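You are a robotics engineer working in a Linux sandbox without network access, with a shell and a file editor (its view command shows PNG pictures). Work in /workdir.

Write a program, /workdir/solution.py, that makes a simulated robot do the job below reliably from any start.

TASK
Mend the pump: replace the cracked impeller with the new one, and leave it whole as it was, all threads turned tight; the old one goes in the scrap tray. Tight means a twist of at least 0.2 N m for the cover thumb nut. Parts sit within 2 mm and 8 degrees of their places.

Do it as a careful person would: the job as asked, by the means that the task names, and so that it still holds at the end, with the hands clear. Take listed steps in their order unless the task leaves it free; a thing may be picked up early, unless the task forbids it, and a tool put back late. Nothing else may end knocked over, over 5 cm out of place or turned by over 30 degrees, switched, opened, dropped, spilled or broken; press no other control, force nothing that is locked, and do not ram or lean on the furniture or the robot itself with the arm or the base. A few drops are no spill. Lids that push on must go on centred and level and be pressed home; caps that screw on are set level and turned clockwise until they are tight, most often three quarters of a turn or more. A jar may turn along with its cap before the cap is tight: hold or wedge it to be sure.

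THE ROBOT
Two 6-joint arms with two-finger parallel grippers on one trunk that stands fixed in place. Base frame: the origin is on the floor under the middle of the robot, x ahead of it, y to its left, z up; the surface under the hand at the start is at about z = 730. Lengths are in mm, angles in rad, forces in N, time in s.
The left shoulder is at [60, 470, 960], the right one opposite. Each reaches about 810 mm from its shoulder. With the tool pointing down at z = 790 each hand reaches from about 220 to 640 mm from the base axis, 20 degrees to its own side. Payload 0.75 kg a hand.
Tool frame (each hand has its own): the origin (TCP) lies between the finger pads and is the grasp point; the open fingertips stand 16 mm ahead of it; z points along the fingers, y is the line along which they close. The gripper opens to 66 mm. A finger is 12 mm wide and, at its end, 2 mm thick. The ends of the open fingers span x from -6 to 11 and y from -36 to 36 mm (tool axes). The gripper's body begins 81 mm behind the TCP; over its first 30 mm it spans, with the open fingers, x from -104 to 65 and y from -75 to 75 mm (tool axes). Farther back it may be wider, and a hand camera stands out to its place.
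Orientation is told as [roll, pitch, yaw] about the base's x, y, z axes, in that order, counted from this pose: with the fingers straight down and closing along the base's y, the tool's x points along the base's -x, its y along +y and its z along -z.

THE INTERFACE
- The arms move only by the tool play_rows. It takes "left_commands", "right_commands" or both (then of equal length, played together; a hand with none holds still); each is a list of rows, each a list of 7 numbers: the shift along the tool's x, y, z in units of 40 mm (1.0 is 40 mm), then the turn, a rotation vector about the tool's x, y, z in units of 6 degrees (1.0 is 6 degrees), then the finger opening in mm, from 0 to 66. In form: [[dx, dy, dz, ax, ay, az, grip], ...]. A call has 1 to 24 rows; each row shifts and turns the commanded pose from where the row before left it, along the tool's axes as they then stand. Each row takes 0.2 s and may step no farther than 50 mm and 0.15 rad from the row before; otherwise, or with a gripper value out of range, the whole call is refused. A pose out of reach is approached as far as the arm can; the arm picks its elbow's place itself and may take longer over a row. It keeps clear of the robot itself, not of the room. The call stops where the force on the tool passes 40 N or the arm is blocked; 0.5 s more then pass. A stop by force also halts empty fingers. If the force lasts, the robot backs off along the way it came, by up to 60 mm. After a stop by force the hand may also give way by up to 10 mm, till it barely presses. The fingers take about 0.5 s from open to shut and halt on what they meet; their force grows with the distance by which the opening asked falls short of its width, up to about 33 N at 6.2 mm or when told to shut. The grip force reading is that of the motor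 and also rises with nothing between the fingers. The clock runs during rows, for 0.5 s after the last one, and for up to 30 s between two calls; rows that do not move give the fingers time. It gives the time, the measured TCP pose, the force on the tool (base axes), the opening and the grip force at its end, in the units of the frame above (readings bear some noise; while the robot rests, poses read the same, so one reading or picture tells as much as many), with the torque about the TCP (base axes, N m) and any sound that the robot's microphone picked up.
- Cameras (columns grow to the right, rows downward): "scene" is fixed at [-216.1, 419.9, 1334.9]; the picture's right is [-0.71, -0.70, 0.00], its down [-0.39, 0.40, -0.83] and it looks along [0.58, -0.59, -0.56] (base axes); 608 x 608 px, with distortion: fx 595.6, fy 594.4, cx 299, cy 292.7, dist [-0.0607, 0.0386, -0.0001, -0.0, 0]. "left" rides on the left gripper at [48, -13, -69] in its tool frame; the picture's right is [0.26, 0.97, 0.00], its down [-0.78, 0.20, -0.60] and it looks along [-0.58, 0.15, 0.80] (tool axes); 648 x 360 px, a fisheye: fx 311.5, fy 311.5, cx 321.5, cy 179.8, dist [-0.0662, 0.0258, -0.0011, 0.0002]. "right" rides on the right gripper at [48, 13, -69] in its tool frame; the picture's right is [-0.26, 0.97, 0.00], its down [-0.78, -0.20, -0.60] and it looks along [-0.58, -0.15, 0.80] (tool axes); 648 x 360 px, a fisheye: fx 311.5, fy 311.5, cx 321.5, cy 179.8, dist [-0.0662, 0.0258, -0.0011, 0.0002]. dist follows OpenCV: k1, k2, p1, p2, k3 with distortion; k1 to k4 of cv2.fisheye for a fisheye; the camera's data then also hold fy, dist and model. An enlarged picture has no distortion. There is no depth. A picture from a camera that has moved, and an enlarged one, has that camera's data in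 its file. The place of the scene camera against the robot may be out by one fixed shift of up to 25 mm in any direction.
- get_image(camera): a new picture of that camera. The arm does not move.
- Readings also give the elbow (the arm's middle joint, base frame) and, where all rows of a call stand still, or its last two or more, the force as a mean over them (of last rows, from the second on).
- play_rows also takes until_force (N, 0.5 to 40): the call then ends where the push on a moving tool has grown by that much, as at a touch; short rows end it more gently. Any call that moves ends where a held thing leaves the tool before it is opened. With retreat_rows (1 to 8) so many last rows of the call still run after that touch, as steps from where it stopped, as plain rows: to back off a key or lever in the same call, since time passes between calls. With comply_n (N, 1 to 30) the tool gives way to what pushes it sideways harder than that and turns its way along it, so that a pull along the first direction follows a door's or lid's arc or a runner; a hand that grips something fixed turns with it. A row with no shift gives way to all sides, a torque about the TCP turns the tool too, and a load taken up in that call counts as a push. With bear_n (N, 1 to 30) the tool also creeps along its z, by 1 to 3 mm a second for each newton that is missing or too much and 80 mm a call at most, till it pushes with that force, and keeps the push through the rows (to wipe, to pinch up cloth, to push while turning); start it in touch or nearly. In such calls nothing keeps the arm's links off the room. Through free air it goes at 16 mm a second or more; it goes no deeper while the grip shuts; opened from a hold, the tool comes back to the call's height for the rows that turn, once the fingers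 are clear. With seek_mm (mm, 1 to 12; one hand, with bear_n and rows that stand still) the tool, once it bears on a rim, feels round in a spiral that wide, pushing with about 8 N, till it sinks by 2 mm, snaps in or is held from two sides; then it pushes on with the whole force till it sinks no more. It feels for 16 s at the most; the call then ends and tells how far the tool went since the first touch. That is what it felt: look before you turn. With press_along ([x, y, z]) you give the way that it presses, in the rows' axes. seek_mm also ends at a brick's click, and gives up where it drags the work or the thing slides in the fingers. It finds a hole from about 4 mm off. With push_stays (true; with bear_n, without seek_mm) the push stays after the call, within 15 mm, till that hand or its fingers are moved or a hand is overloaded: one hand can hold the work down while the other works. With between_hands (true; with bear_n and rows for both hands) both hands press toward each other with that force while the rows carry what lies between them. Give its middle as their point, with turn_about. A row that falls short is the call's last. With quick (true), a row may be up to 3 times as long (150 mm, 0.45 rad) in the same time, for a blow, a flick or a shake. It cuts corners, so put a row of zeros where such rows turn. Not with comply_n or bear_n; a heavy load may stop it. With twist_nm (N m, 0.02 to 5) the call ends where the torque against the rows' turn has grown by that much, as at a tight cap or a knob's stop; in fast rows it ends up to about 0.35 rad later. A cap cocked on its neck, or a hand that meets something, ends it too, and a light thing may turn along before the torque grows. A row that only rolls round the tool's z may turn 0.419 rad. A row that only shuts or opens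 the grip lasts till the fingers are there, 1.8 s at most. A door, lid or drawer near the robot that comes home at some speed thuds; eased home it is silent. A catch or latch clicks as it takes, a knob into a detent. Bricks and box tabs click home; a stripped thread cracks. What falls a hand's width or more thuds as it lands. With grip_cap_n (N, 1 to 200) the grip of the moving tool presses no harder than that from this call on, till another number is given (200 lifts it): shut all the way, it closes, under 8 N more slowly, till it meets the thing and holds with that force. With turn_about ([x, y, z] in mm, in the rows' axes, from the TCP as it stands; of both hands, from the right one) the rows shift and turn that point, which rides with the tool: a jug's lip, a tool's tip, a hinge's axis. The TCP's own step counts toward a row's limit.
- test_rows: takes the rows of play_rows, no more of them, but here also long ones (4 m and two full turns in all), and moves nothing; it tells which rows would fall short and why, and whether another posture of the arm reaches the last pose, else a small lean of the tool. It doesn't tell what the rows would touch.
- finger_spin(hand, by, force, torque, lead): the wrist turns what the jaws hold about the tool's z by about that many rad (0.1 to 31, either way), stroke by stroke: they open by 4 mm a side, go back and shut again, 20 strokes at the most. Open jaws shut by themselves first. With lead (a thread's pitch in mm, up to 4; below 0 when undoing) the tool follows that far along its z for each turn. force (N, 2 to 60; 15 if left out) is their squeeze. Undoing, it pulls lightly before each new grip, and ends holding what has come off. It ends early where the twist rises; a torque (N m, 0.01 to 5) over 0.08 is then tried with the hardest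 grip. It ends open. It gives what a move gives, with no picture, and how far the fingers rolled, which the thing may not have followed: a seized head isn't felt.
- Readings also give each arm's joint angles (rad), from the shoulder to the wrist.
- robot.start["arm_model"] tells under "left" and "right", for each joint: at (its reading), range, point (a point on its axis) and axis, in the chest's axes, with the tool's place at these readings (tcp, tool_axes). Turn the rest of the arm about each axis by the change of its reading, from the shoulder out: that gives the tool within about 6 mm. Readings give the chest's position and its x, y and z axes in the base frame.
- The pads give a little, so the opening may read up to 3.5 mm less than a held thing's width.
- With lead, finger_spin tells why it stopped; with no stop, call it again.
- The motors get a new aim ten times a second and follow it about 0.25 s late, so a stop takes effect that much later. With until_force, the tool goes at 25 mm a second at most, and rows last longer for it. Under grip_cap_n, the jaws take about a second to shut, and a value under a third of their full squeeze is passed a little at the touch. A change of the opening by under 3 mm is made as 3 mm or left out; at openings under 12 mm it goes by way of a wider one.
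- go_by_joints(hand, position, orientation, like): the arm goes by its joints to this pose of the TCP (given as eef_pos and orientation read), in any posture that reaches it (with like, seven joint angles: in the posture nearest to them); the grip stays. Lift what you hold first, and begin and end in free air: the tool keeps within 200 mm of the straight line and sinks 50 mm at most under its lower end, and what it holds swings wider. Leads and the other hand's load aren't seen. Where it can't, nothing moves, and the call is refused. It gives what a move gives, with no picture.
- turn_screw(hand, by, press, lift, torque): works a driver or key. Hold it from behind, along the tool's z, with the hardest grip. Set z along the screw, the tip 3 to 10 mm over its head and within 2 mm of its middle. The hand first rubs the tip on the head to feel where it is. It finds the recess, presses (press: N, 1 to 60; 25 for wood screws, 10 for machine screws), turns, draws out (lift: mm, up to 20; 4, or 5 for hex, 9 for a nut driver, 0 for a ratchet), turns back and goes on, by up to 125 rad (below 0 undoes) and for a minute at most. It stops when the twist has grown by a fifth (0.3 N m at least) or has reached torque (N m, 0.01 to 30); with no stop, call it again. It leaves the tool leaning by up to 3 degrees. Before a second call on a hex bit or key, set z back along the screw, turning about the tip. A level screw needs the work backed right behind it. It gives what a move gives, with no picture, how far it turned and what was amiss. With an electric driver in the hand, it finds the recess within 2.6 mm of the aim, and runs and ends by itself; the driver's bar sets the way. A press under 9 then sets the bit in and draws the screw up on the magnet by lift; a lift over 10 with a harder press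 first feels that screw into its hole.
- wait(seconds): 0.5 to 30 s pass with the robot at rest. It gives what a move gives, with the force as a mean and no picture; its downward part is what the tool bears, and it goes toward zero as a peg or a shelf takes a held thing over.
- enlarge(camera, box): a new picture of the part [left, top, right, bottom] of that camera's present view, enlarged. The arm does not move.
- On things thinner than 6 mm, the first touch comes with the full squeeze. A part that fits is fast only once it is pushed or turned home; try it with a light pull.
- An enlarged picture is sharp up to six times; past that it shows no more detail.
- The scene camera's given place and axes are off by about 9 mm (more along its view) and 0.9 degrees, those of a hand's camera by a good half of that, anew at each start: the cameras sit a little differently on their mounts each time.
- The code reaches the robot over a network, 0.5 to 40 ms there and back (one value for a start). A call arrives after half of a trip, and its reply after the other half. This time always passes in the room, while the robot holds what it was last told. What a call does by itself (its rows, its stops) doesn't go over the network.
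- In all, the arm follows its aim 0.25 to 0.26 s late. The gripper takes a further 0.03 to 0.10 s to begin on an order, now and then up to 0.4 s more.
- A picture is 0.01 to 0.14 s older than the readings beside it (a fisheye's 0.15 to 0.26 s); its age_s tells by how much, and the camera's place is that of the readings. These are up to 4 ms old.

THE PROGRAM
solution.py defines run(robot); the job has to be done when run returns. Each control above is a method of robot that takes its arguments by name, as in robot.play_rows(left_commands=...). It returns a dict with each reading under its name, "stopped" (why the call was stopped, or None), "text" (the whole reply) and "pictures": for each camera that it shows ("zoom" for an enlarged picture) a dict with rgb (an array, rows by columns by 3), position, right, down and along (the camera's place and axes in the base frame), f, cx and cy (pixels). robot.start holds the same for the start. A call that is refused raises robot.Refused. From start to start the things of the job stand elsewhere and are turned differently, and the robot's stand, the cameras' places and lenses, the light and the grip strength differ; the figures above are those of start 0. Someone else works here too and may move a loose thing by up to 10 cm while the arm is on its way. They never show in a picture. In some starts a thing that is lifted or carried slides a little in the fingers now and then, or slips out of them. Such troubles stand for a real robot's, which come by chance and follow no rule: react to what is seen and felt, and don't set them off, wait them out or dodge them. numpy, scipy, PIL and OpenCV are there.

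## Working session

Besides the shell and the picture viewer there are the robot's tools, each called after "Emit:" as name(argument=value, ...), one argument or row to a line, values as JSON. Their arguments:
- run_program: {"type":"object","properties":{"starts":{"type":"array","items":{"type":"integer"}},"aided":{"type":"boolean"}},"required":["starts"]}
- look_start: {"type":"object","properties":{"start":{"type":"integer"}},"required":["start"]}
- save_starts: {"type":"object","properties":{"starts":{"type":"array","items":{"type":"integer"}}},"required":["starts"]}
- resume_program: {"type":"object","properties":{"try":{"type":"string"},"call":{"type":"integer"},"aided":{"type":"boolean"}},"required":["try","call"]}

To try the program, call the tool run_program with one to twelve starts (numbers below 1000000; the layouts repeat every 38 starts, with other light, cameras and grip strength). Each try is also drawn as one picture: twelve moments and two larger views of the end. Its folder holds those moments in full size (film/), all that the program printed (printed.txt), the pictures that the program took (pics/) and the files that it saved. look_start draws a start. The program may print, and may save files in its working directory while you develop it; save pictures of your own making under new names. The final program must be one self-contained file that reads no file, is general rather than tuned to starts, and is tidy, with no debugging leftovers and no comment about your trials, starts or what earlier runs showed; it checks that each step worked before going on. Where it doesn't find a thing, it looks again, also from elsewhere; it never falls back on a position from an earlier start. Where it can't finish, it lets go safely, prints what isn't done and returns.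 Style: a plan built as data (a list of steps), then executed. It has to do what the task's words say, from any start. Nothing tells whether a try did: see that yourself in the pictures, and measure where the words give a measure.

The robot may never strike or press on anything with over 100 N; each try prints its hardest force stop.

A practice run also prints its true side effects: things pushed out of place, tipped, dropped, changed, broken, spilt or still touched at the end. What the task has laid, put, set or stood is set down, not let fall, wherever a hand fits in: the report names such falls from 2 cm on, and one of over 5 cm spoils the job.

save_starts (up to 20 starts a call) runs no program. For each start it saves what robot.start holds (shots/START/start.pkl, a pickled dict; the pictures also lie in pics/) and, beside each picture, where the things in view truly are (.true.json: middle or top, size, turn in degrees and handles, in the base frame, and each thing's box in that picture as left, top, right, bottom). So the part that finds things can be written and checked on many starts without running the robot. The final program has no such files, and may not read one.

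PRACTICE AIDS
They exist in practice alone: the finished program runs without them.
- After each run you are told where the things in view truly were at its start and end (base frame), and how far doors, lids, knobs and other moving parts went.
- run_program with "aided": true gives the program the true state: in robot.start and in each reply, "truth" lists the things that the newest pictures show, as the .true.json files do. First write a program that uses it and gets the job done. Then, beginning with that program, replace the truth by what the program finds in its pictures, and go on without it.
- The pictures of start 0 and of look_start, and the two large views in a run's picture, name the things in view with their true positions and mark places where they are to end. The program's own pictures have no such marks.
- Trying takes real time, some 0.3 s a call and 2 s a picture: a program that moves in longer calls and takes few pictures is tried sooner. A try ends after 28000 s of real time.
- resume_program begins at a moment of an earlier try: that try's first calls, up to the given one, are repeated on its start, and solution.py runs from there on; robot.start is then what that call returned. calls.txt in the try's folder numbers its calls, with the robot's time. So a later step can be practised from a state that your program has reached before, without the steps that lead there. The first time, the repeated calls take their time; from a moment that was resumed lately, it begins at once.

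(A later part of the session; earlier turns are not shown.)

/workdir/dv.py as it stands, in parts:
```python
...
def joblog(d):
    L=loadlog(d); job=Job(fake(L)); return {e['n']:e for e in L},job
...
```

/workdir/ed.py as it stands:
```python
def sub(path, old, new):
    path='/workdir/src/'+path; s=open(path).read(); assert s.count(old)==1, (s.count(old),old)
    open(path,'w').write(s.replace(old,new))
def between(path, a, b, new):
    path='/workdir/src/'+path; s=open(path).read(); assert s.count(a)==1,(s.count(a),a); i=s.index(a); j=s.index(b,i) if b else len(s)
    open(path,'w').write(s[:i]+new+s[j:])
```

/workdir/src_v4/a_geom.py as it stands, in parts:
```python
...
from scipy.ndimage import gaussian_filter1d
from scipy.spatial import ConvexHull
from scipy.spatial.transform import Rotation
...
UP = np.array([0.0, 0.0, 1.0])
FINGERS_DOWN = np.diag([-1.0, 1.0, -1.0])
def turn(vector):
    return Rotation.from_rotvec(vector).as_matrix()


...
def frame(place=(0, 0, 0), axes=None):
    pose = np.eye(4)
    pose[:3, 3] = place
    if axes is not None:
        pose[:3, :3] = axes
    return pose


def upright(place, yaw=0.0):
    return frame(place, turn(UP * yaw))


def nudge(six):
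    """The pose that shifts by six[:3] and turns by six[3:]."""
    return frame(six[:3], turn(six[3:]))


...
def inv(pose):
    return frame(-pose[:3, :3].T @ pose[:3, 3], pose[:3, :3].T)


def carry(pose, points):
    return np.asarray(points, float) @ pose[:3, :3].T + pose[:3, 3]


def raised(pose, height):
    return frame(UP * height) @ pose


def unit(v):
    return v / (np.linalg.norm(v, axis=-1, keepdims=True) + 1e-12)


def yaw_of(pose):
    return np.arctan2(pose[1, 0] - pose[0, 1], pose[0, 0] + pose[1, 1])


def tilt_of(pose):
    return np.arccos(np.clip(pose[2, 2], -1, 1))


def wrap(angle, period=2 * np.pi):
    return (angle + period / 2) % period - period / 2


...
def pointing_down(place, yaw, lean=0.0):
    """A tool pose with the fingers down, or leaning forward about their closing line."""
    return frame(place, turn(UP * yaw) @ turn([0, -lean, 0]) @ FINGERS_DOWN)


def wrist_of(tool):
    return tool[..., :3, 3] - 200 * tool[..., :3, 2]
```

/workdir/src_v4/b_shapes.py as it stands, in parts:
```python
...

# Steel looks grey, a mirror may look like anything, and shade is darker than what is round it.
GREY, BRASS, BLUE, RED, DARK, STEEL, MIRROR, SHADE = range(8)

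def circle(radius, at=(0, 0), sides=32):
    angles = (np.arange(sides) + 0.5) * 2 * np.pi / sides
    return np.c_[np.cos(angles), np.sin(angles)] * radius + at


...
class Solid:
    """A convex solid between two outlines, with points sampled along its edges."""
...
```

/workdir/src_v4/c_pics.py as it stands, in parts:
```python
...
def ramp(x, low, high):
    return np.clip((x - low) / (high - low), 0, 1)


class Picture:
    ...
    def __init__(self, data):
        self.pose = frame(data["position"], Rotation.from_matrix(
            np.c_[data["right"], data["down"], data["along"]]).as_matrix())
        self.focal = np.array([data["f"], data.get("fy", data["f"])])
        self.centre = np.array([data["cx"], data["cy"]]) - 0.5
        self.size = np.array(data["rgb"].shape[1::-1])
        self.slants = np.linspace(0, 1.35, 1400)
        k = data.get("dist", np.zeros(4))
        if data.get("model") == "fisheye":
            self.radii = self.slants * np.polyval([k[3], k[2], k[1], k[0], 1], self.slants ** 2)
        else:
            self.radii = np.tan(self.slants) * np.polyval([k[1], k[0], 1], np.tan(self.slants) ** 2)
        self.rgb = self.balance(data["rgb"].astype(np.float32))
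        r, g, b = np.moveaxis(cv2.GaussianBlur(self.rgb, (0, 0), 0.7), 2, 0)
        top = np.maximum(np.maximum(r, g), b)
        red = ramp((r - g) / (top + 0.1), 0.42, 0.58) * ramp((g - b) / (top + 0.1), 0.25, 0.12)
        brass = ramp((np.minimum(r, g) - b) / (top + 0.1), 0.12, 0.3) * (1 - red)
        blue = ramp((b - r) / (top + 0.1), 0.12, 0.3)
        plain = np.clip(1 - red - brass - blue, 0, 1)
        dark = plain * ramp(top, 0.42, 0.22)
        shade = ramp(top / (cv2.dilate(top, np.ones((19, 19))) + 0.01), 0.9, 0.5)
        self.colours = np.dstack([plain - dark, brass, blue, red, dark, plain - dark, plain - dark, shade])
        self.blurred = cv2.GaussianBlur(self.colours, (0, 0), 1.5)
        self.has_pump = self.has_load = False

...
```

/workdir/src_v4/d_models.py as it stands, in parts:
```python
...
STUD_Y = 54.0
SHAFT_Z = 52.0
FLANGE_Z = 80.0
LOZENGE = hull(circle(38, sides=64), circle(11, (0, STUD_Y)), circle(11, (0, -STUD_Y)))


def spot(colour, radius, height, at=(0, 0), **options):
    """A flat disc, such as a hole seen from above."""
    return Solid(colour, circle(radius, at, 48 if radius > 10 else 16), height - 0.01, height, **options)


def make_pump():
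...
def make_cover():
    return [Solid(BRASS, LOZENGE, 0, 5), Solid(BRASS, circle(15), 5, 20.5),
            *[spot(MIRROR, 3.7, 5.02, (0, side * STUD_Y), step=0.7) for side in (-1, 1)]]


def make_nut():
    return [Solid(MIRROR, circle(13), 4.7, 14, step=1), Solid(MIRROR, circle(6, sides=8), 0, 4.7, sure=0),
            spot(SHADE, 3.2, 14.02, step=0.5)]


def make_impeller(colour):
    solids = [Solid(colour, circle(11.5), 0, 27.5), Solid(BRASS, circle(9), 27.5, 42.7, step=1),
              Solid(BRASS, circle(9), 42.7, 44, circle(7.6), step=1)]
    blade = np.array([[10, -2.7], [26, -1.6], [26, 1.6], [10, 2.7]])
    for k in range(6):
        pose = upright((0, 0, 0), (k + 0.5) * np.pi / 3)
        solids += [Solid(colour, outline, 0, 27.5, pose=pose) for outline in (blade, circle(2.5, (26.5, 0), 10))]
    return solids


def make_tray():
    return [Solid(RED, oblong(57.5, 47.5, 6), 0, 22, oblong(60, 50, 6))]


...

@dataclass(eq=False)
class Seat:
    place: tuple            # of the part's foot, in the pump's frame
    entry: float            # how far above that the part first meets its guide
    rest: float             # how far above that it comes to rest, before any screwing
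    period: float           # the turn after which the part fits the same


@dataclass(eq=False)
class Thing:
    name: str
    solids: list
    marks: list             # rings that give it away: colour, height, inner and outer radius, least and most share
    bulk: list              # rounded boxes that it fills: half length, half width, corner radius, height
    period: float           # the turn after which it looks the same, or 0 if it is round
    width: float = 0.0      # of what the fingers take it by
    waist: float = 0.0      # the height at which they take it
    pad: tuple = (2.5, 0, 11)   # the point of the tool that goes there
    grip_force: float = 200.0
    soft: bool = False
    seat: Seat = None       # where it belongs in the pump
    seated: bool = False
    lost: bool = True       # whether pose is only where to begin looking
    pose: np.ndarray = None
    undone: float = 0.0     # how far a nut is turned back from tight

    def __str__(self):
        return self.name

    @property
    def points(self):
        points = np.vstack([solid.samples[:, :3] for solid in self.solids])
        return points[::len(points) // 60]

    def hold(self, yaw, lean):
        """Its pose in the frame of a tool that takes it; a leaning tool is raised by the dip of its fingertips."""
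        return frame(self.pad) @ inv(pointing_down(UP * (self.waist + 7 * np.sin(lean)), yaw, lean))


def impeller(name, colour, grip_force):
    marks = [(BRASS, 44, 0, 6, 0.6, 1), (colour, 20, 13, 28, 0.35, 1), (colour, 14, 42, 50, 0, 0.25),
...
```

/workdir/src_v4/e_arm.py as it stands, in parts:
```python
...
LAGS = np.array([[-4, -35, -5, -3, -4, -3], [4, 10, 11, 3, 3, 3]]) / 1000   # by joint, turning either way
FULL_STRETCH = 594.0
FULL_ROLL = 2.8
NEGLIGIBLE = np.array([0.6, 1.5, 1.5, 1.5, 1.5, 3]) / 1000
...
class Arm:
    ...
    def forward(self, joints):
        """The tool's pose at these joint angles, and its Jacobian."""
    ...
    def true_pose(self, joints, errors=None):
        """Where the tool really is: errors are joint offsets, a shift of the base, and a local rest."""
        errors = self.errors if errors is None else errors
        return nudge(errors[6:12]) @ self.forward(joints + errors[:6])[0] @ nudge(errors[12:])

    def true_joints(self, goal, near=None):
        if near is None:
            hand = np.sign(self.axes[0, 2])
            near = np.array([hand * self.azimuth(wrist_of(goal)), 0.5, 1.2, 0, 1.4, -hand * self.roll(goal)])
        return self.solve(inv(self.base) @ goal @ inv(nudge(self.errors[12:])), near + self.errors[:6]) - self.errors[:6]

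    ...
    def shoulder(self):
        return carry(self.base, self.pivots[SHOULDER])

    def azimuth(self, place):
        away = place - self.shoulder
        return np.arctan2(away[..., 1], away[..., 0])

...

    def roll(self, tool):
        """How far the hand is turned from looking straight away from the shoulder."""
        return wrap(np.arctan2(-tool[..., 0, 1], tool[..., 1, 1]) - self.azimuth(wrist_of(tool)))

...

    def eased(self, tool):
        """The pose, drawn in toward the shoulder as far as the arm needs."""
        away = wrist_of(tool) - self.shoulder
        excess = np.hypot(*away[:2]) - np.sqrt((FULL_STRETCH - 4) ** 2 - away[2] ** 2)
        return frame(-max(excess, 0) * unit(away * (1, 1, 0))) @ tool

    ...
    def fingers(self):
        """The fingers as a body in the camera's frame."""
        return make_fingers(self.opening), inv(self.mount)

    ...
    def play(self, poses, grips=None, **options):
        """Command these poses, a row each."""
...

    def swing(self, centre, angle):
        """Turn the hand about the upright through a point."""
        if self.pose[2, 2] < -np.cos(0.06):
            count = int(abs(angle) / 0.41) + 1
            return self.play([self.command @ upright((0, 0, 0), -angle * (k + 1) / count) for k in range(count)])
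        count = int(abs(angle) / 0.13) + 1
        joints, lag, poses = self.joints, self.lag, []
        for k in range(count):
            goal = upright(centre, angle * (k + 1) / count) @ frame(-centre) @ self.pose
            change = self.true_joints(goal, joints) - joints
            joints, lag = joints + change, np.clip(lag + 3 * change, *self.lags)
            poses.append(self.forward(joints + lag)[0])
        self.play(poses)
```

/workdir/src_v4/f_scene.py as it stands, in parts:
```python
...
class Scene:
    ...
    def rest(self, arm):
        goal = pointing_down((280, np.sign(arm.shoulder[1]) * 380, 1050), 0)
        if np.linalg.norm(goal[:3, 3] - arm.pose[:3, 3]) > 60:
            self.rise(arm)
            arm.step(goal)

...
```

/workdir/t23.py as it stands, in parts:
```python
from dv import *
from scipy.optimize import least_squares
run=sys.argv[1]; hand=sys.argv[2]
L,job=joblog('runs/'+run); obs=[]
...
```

View /workdir/v/a.png

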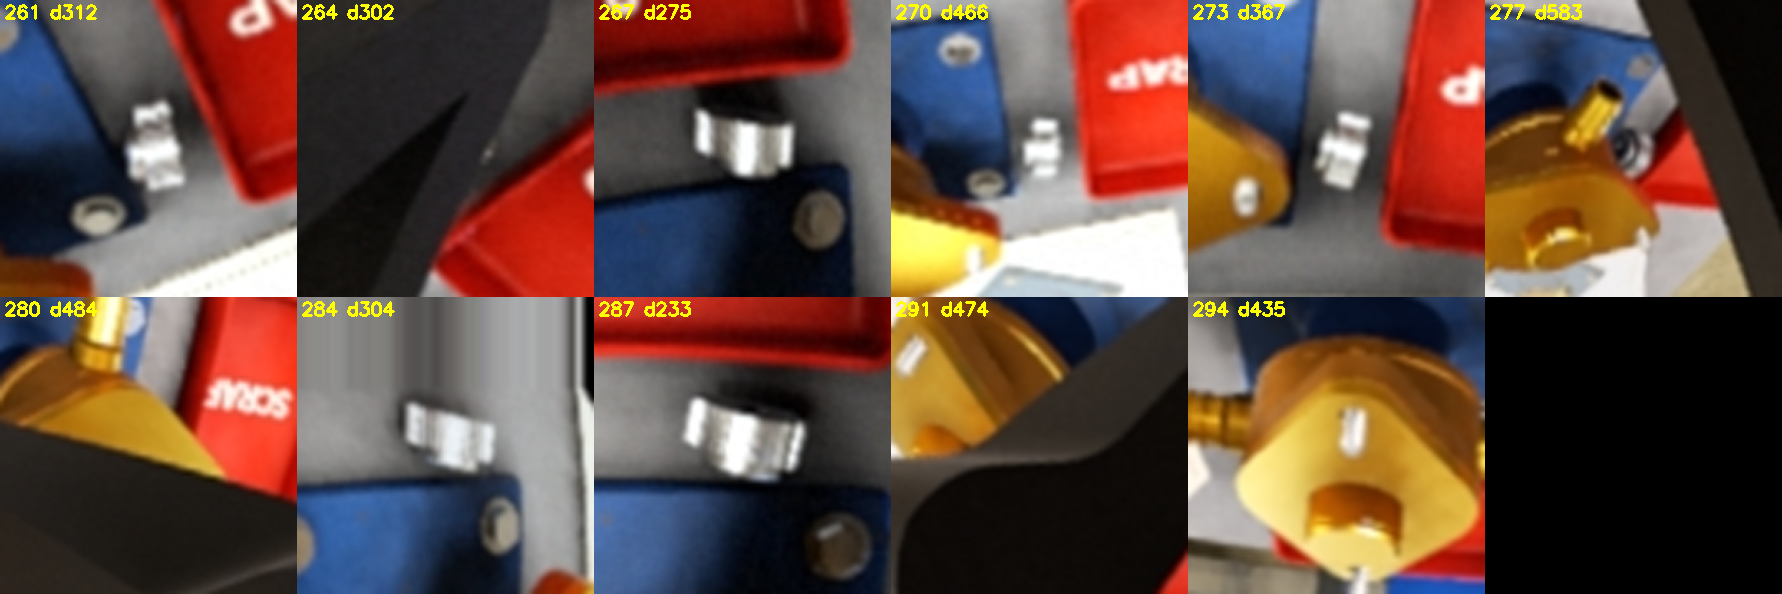

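View /workdir/v/b.png

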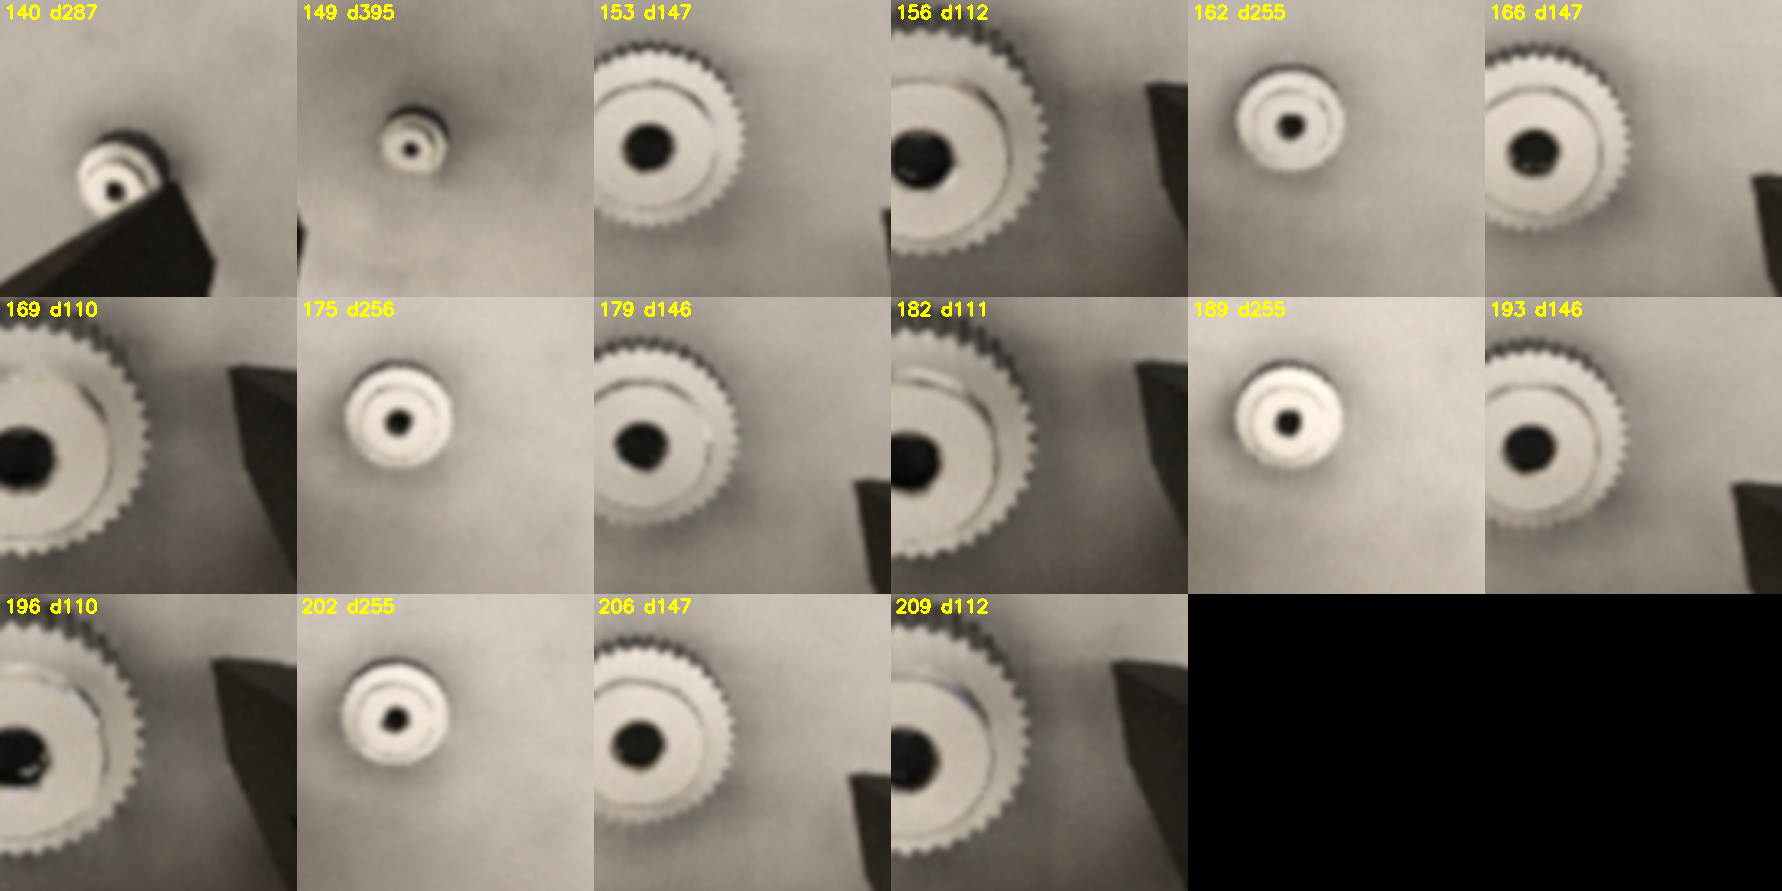

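```bash
cd /workdir && cat > e1.py <<'EOF'
from ed import *
sub('a_geom.py','''    return np.arctan2(pose[1, 0] - pose[0, 1], pose[0, 0] + pose[1, 1])''','''    return np.arctan2(-pose[..., 0, 1], pose[..., 1, 1])''')
sub('a_geom.py','''def nudge(six):''','''def tipped(tilt):
    return frame(axes=turn([0, tilt, 0]))


def nudge(six):''')
sub('a_geom.py','''    return frame(place, turn(UP * yaw) @ turn([0, -lean, 0]) @ FINGERS_DOWN)''','''    return upright(place, yaw) @ tipped(-lean) @ frame(axes=FINGERS_DOWN)''')
sub('a_geom.py','''def tilt_of(pose):
    return np.arccos(np.clip(pose[2, 2], -1, 1))''','''def tilt_of(pose):
    return np.arccos(np.clip(pose[..., 2, 2], -1, 1))''')

between('d_models.py','def make_nut():','def make_impeller','''def make_nut():
    return [Solid(MIRROR, circle(13), 4.7, 14, step=1), Solid(STEEL, circle(8.6, sides=24), 0, 4.7, sure=0.5, step=1),
            spot(SHADE, 3.2, 14.02, step=0.5), spot(SHADE, 3.2, -0.02, step=0.5)]


''')
between('d_models.py','''@dataclass(eq=False)
class Thing:''',None,'''@dataclass(eq=False)
class Attitude:
    tilt: float             # of a thing that lies in this way
    waist: float            # how far up its axis the fingers then take it
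    marks: list             # rings that give it away: colour, height, inner and outer radius, least and most share


@dataclass(eq=False)
class Box:
    half_x: float
    half_y: float
    radius: float           # of its upright edges
    height: float
    at: tuple = (0, 0, 0)


@dataclass(eq=False)
class Thing:
    name: str
    solids: list
    bulk: list              # boxes that it fills
    attitudes: list         # upright first
    period: float           # the turn after which it looks the same, or 0 if it is round
    width: float = 0.0      # of what the fingers take it by
    pad: tuple = (2.5, 0, 11)   # the point of the tool that goes to its waist
    grip_force: float = 200.0
    soft: bool = False
    seat: Seat = None       # where it belongs in the pump
    seated: bool = False
    handled: bool = False
    lost: bool = True       # whether pose is only where to begin looking
    pose: np.ndarray = None
    undone: float = 0.0     # how far a nut is turned back from tight

    def __str__(self):
        return self.name

    @property
    def points(self):
        points = np.vstack([solid.samples[:, :3] for solid in self.solids])
        return points[::len(points) // 60]

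    @property
    def attitude(self):
        return min(self.attitudes, key=lambda attitude: abs(attitude.tilt - tilt_of(self.pose)))

    @property
    def fallen(self):
        return self.attitude.tilt > 0

    def lying(self, attitude, extra=0.0):
        """Its pose when it touches a level in an attitude, or tilted further, with its waist over the origin."""
        pose = tipped(attitude.tilt + extra) @ frame(-UP * attitude.waist)
        return raised(pose, -min(carry(pose, solid.samples[:, :3])[:, 2].min() for solid in self.solids))

    def settled(self, level):
        """The pose into which it falls from its present one."""
        attitude = self.attitude
        yaw = np.arctan2(self.pose[1, 2], self.pose[0, 2]) if 0 < attitude.tilt < np.pi else yaw_of(self.pose)
        return upright((*carry(self.pose, UP * attitude.waist)[:2], level), yaw) @ self.lying(attitude)

    def hold(self, yaw, lean, attitude=None):
        """Its pose in the frame of a tool that takes it; a leaning tool is raised by the dip of its fingertips."""
        attitude = attitude or self.attitude
        pad, dip = (PAD_MIDDLE, 0) if attitude.tilt else (self.pad, 7 * np.sin(lean))
        return frame(pad) @ inv(pointing_down(UP * dip, yaw, lean)) @ tipped(attitude.tilt) @ frame(-UP * attitude.waist)

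    def holds(self, attitude):
        """The ways of taking it. A fallen thing is taken from the side of its top, to be turned upright."""
        if not attitude.tilt:
            return np.array([self.hold(yaw, lean, attitude) for lean in LEANS for yaw in YAWS])
        yaws = YAWS[::2] if attitude.tilt == np.pi else [0.0]
        return np.array([self.hold(yaw + back * np.pi, lean if back else -lean, attitude)
                         for lean in STEEP_LEANS for yaw in yaws for back in (0, 1)])


def impeller(name, colour, grip_force):
    attitudes = [Attitude(0, 35, [(BRASS, 44, 0, 6, 0.6, 1), (colour, 20, 13, 28, 0.35, 1),
                                  (colour, 14, 42, 50, 0, 0.25), (BRASS, 44, 20, 36, 0, 0.15)]),
                 Attitude(np.pi / 2, 37, [(BRASS, 30, 0, 6, 0.6, 1), (colour, 30, 12, 36, 0.15, 1),
                                          (BRASS, 30, 20, 36, 0, 0.15)]),
                 Attitude(2.34, 39, [(colour, 25, 16, 40, 0.2, 1), (colour, 25, 64, 72, 0, 0.1)])]
    return Thing(name, make_impeller(colour), [Box(29, 29, 29, 28), Box(9, 9, 9, 44)], attitudes, np.pi / 3, 18,
                 grip_force=grip_force, soft=True, seat=Seat((0, 0, SHAFT_Z), 28, 0, np.pi / 3))


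def thumb_nut(name, side):
    ring = [(SHADE, 14, 0, 2, 0.6, 1), (SHADE, 14, 6, 10, 0, 0.15), (GREY, 14, 6, 10, 0.4, 1)]
    attitudes = [Attitude(0, 6.8, ring), Attitude(np.pi / 2, 9.35, [(BUSY, 20, 0, 8, 0.7, 1), (GREY, 20, 0, 6, 0.6, 1)]),
                 Attitude(np.pi, 5.3, ring)]
    return Thing(name, make_nut(), [Box(13, 13, 13, 14)], attitudes, 0, 26, (0.4, 0, 11),
                 seat=Seat((0, side * STUD_Y, FLANGE_Z + 5), 11, 6, np.pi / 6))


def pump_cover():
    marks = [(BRASS, 5, 0, 34, 0.85, 1), (BRASS, 5, 72, 84, 0, 0.1), (BLUE, 3, 0, 60, 0, 0.1)]
    bulk = [Box(38, 38, 38, 5), Box(22, 65, 22, 5), Box(15, 15, 15, 21)]
    return Thing("cover", make_cover(), bulk, [Attitude(0, 12.3, marks)], np.pi, 30,
                 seat=Seat((0, 0, FLANGE_Z), 16, 0, 2 * np.pi))


def pump_body():
    marks = [(BRASS, 83, 0, 34, 0.85, 1), (BLUE, 3, 0, 60, 0.15, 1), (BRASS, 70, 80, 96, 0, 0.05)]
    bulk = [Box(56, 71, 3, 3.3), Box(66, 10, 1, 70), Box(38, 38, 38, FLANGE_Z), Box(22, 67, 22, FLANGE_Z),
            *[Box(3, 3, 3, 95, (0, y, 0)) for y in (-STUD_Y, STUD_Y)],
            *[Box(8.5, 8.5, 8.5, 8, (x, y, 0)) for x in (-41.4, 41.4) for y in (-56.5, 56.5)]]
    return Thing("pump", make_pump(), bulk, [Attitude(0, 0, marks)], np.pi)


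def scrap_tray():
    marks = [(RED, 10, 0, 42, 0.7, 1), (RED, 12, 88, 100, 0, 0.05)]
    bulk = [Box(60, 50, 6, TRAY_FLOOR), *[Box(2, 50, 1, 22, (x, 0, 0)) for x in (-58, 58)],
            *[Box(60, 2, 1, 22, (0, y, 0)) for y in (-48, 48)]]
    return Thing("scrap tray", make_tray(), bulk, [Attitude(0, 0, marks)], np.pi)


def gap(points, pose, bulk):
    """The least distance from points (along their last axis but one) to the boxes of a bulk."""
    points, gaps = carry(inv(pose), points), []
    for box in bulk:
        x, y, z = np.moveaxis(points - box.at, -1, 0)
        dx, dy = np.abs(x) - box.half_x + box.radius, np.abs(y) - box.half_y + box.radius
        aside = np.hypot(np.maximum(dx, 0), np.maximum(dy, 0)) + np.minimum(np.maximum(dx, dy), 0) - box.radius
        gaps.append(np.maximum(aside, z - box.height).min(-1))
    return np.min(gaps, 0)


def hand_points(opening):
    """Points that outline a hand in its tool frame, all but the very ends of the fingers."""
    z = np.linspace(12, -81, 11)
    back, front, out = (np.interp(-z, [-16, 15, 45, 81], values)
                        for values in ([-1, -12, -20, -30], [9, 15, 22, 30], [1.5, 15, 33, 44]))
    half = [np.c_[x, opening / 2 + out * share, z] for x in (back, front) for share in (1, 0.3)]
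    half.append([(30, 75, -81), (-30, 75, -81), (45, 30, -56), (72, 30, -60), (72, 0, -60), (-65, 25, -95),
                 (-104, 25, -95), (-60, 25, -150), (55, 25, -110), (50, 25, -150)])
    return np.vstack([*half, np.vstack(half) * (1, -1, 1)])
''')
sub('d_models.py','''FLANGE_Z = 80.0
''','''FLANGE_Z = 80.0
TRAY_FLOOR = 4.0
''')
sub('d_models.py','''

def spot(colour''','''PAD_MIDDLE = (3.75, 0, 11)
YAWS = np.radians(np.arange(0, 360, 15))
LEANS = (0.0, 0.12, 0.24, 0.36)
STEEP_LEANS = (0.0, 0.3, 0.55, 0.66)


def spot(colour''')
sub('b_shapes.py','''# Steel looks grey, a mirror may look like anything, and shade is darker than what is round it.
GREY, BRASS, BLUE, RED, DARK, STEEL, MIRROR, SHADE = range(8)''','''# Steel looks grey, a mirror may look like anything, shade is darker than what is round it, and busy is uneven.
GREY, BRASS, BLUE, RED, DARK, STEEL, MIRROR, SHADE, BUSY = range(9)''')
sub('c_pics.py','''        self.colours = np.dstack([plain - dark, brass, blue, red, dark, plain - dark, plain - dark, shade])''',
'''        busy = ramp(cv2.blur(np.abs(top - cv2.blur(top, (7, 7))), (5, 5)), 0.01, 0.04)
        self.colours = np.dstack([plain - dark, brass, blue, red, dark, plain - dark, plain - dark, shade, busy])''')

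# arm
between('e_arm.py','''    def roll(self, tool):''','''    def eased(''','''    def wrist(self, tool):
        """How far the wrist has to bend, and to roll the hand from looking straight away from the shoulder."""
        away, stretch = wrist_of(tool) - self.shoulder, self.stretch(tool)
        slope = (np.arcsin(away[..., 2] / stretch) - np.arccos(np.minimum(stretch / STRAIGHT, 1)))[..., None]
        forearm = np.cos(slope) * unit(away * (1, 1, 0)) + np.sin(slope) * UP
        x, y, z = np.moveaxis(np.sum(forearm[..., None] * tool[..., :3, :3], -2), -1, 0)
        return np.arccos(np.clip(z, -1, 1)), np.arctan2(-y, -x)

    def reaches(self, tool):
        bend, roll = self.wrist(tool)
        return (self.stretch(tool) < FULL_STRETCH - 2) & (abs(roll) < FULL_ROLL + 0.01) & (abs(bend - 1.2) < 0.85)

''')
sub('e_arm.py','''-hand * self.roll(goal)])''','''-hand * self.wrist(goal)[1]])''')
sub('e_arm.py','''FULL_STRETCH = 594.0
''','''STRAIGHT, FULL_STRETCH = 605.5, 594.0   # from shoulder to wrist
''')
between('e_arm.py','''    def swing(''',None,'''    def spin(self, angle):
        """Turn a hand that points down about its own axis."""
        count = int(abs(angle) / 0.41) + 1
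        self.play([self.command @ upright((0, 0, 0), -angle * (k + 1) / count) for k in range(count)])

    def swing(self, angle, point):
        """Turn a leaning hand's closing line about a point of the tool, with the shoulder and elbow at rest."""
        start, joints, lag, poses = self.pose, self.joints, self.lag, []
        light = np.eye(6)[[0, 3, 4, 5]]

        def fault(change, way):
            pose = self.true_pose(joints + change @ light)
            return np.r_[carry(pose - start, point)[:2], 100 * (pose[:3, 1] - way)]

        for share in np.linspace(0, 1, int(abs(angle) / 0.11) + 2)[1:]:
            change = least_squares(fault, np.zeros(4), args=[turn(UP * angle * share) @ start[:3, 1]]).x @ light
            joints, lag = joints + change, np.where(light.sum(0), np.clip(lag + 3 * change, *self.lags), lag)
            poses.append(self.forward(joints + lag)[0])
        self.play(poses)
''')
sub('a_geom.py','''from scipy.spatial import ConvexHull''','''from scipy.optimize import least_squares
from scipy.spatial import ConvexHull''')
EOF
python e1.py && cat > t31.py <<'EOF'
from dv import *
L,job=joblog('runs/027_start58')
rng=np.random.default_rng(0)
for arm in job.arms:
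    for k in range(12):
        T=pointing_down((rng.uniform(300,450),rng.uniform(-100,100),rng.uniform(740,860)),rng.uniform(-3,3),rng.choice([0,.66,-.66]))
        if arm.stretch(T)>594: continue
        j=arm.true_joints(T); print(arm.name,np.array(arm.wrist(T)),wrap(yaw_of(T)-arm.azimuth(wrist_of(T))).round(2),j,arm.reaches(T),np.abs(arm.true_pose(j)-T).max().round(3))
for t in job.things: print(t,[t.lying(a)[:3,3] for a in t.attitudes])
t=job.old
for x in np.arange(2.2,2.5,.02): print(round(x,2),carry(t.lying(Attitude(x,0,[])),UP*15)[2].round(2),end='; ')
EOF
python t31.py
```

```text
left [ 1.17 -1.21] -1.21 [ 1.04  1.03  0.95 -0.    1.16 -1.21] True 0.0
left [ 0.68 -1.52] -2.2 [ 1.1   0.76  1.51 -0.93  0.67 -1.51] True 0.0
left [1.13 1.45] 1.76 [0.63 0.9  1.1  0.73 1.12 1.44] True 0.0
left [ 0.1  -1.47] -0.15 [ 0.98  0.49  1.99  1.47  0.09 -1.59] False 0.0
left [0.29 1.54] 0.45 [ 1.1   0.64  1.79 -1.21  0.29  1.57] False 0.0
right [1.81 0.67] 0.68 [ 1.1   1.12  0.74 -0.41  1.81 -0.67] True 0.0
right [1.02 2.76] 2.76 [ 1.07  0.82  1.31 -0.    1.01 -2.76] True 0.0
right [ 0.4  -1.81] -2.61 [0.8  0.56 1.75 0.95 0.39 1.79] True 0.0
right [1.22 1.06] 1.39 [ 1.17  0.75  1.41 -0.7   1.22 -1.06] True 0.0
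right [0.84 0.99] 0.7 [ 0.85  1.12  0.74  0.56  0.83 -0.99] True 0.0
right [ 1.38 -1.5 ] -1.5 [0.99 0.93 0.83 0.   1.38 1.5 ] True 0.0
right [1.54 1.23] 1.32 [ 1.02  0.96  0.84 -0.64  1.54 -1.23] True 0.0
right [1.36 0.9 ] 0.9 [ 0.91  1.14  0.64 -0.    1.36 -0.9 ] True 0.0
right [1.43 1.16] 1.33 [ 1.26  1.05  0.88 -0.65  1.43 -1.16] True 0.0
pump [array([0., 0., 0.])]
cover [array([0., 0., 0.])]
scrap tray [array([0., 0., 0.])]
cracked impeller [array([0., 0., 0.]), array([-37. ,   0. ,  25.4]), array([-28.02,   0.  ,  37.32])]
new impeller [array([0., 0., 0.]), array([-37. ,   0. ,  25.4]), array([-28.02,   0.  ,  37.32])]
left thumb nut [array([0.  , 0.  , 0.03]), array([-9.35,  0.  , 12.94]), array([-0.  ,  0.  , 14.02])]
right thumb nut [array([0.  , 0.  , 0.03]), array([-9.35,  0.  , 12.94]), array([-0.  ,  0.  , 14.02])]
2.2 27.82; 2.22 27.72; 2.24 27.61; 2.26 27.49; 2.28 27.35; 2.3 27.21; 2.32 27.05; 2.34 26.88; 2.36 26.7; 2.38 26.52; 2.4 26.49; 2.42 26.77; 2.44 27.03; 2.46 27.29; 2.48 27.53; 
```

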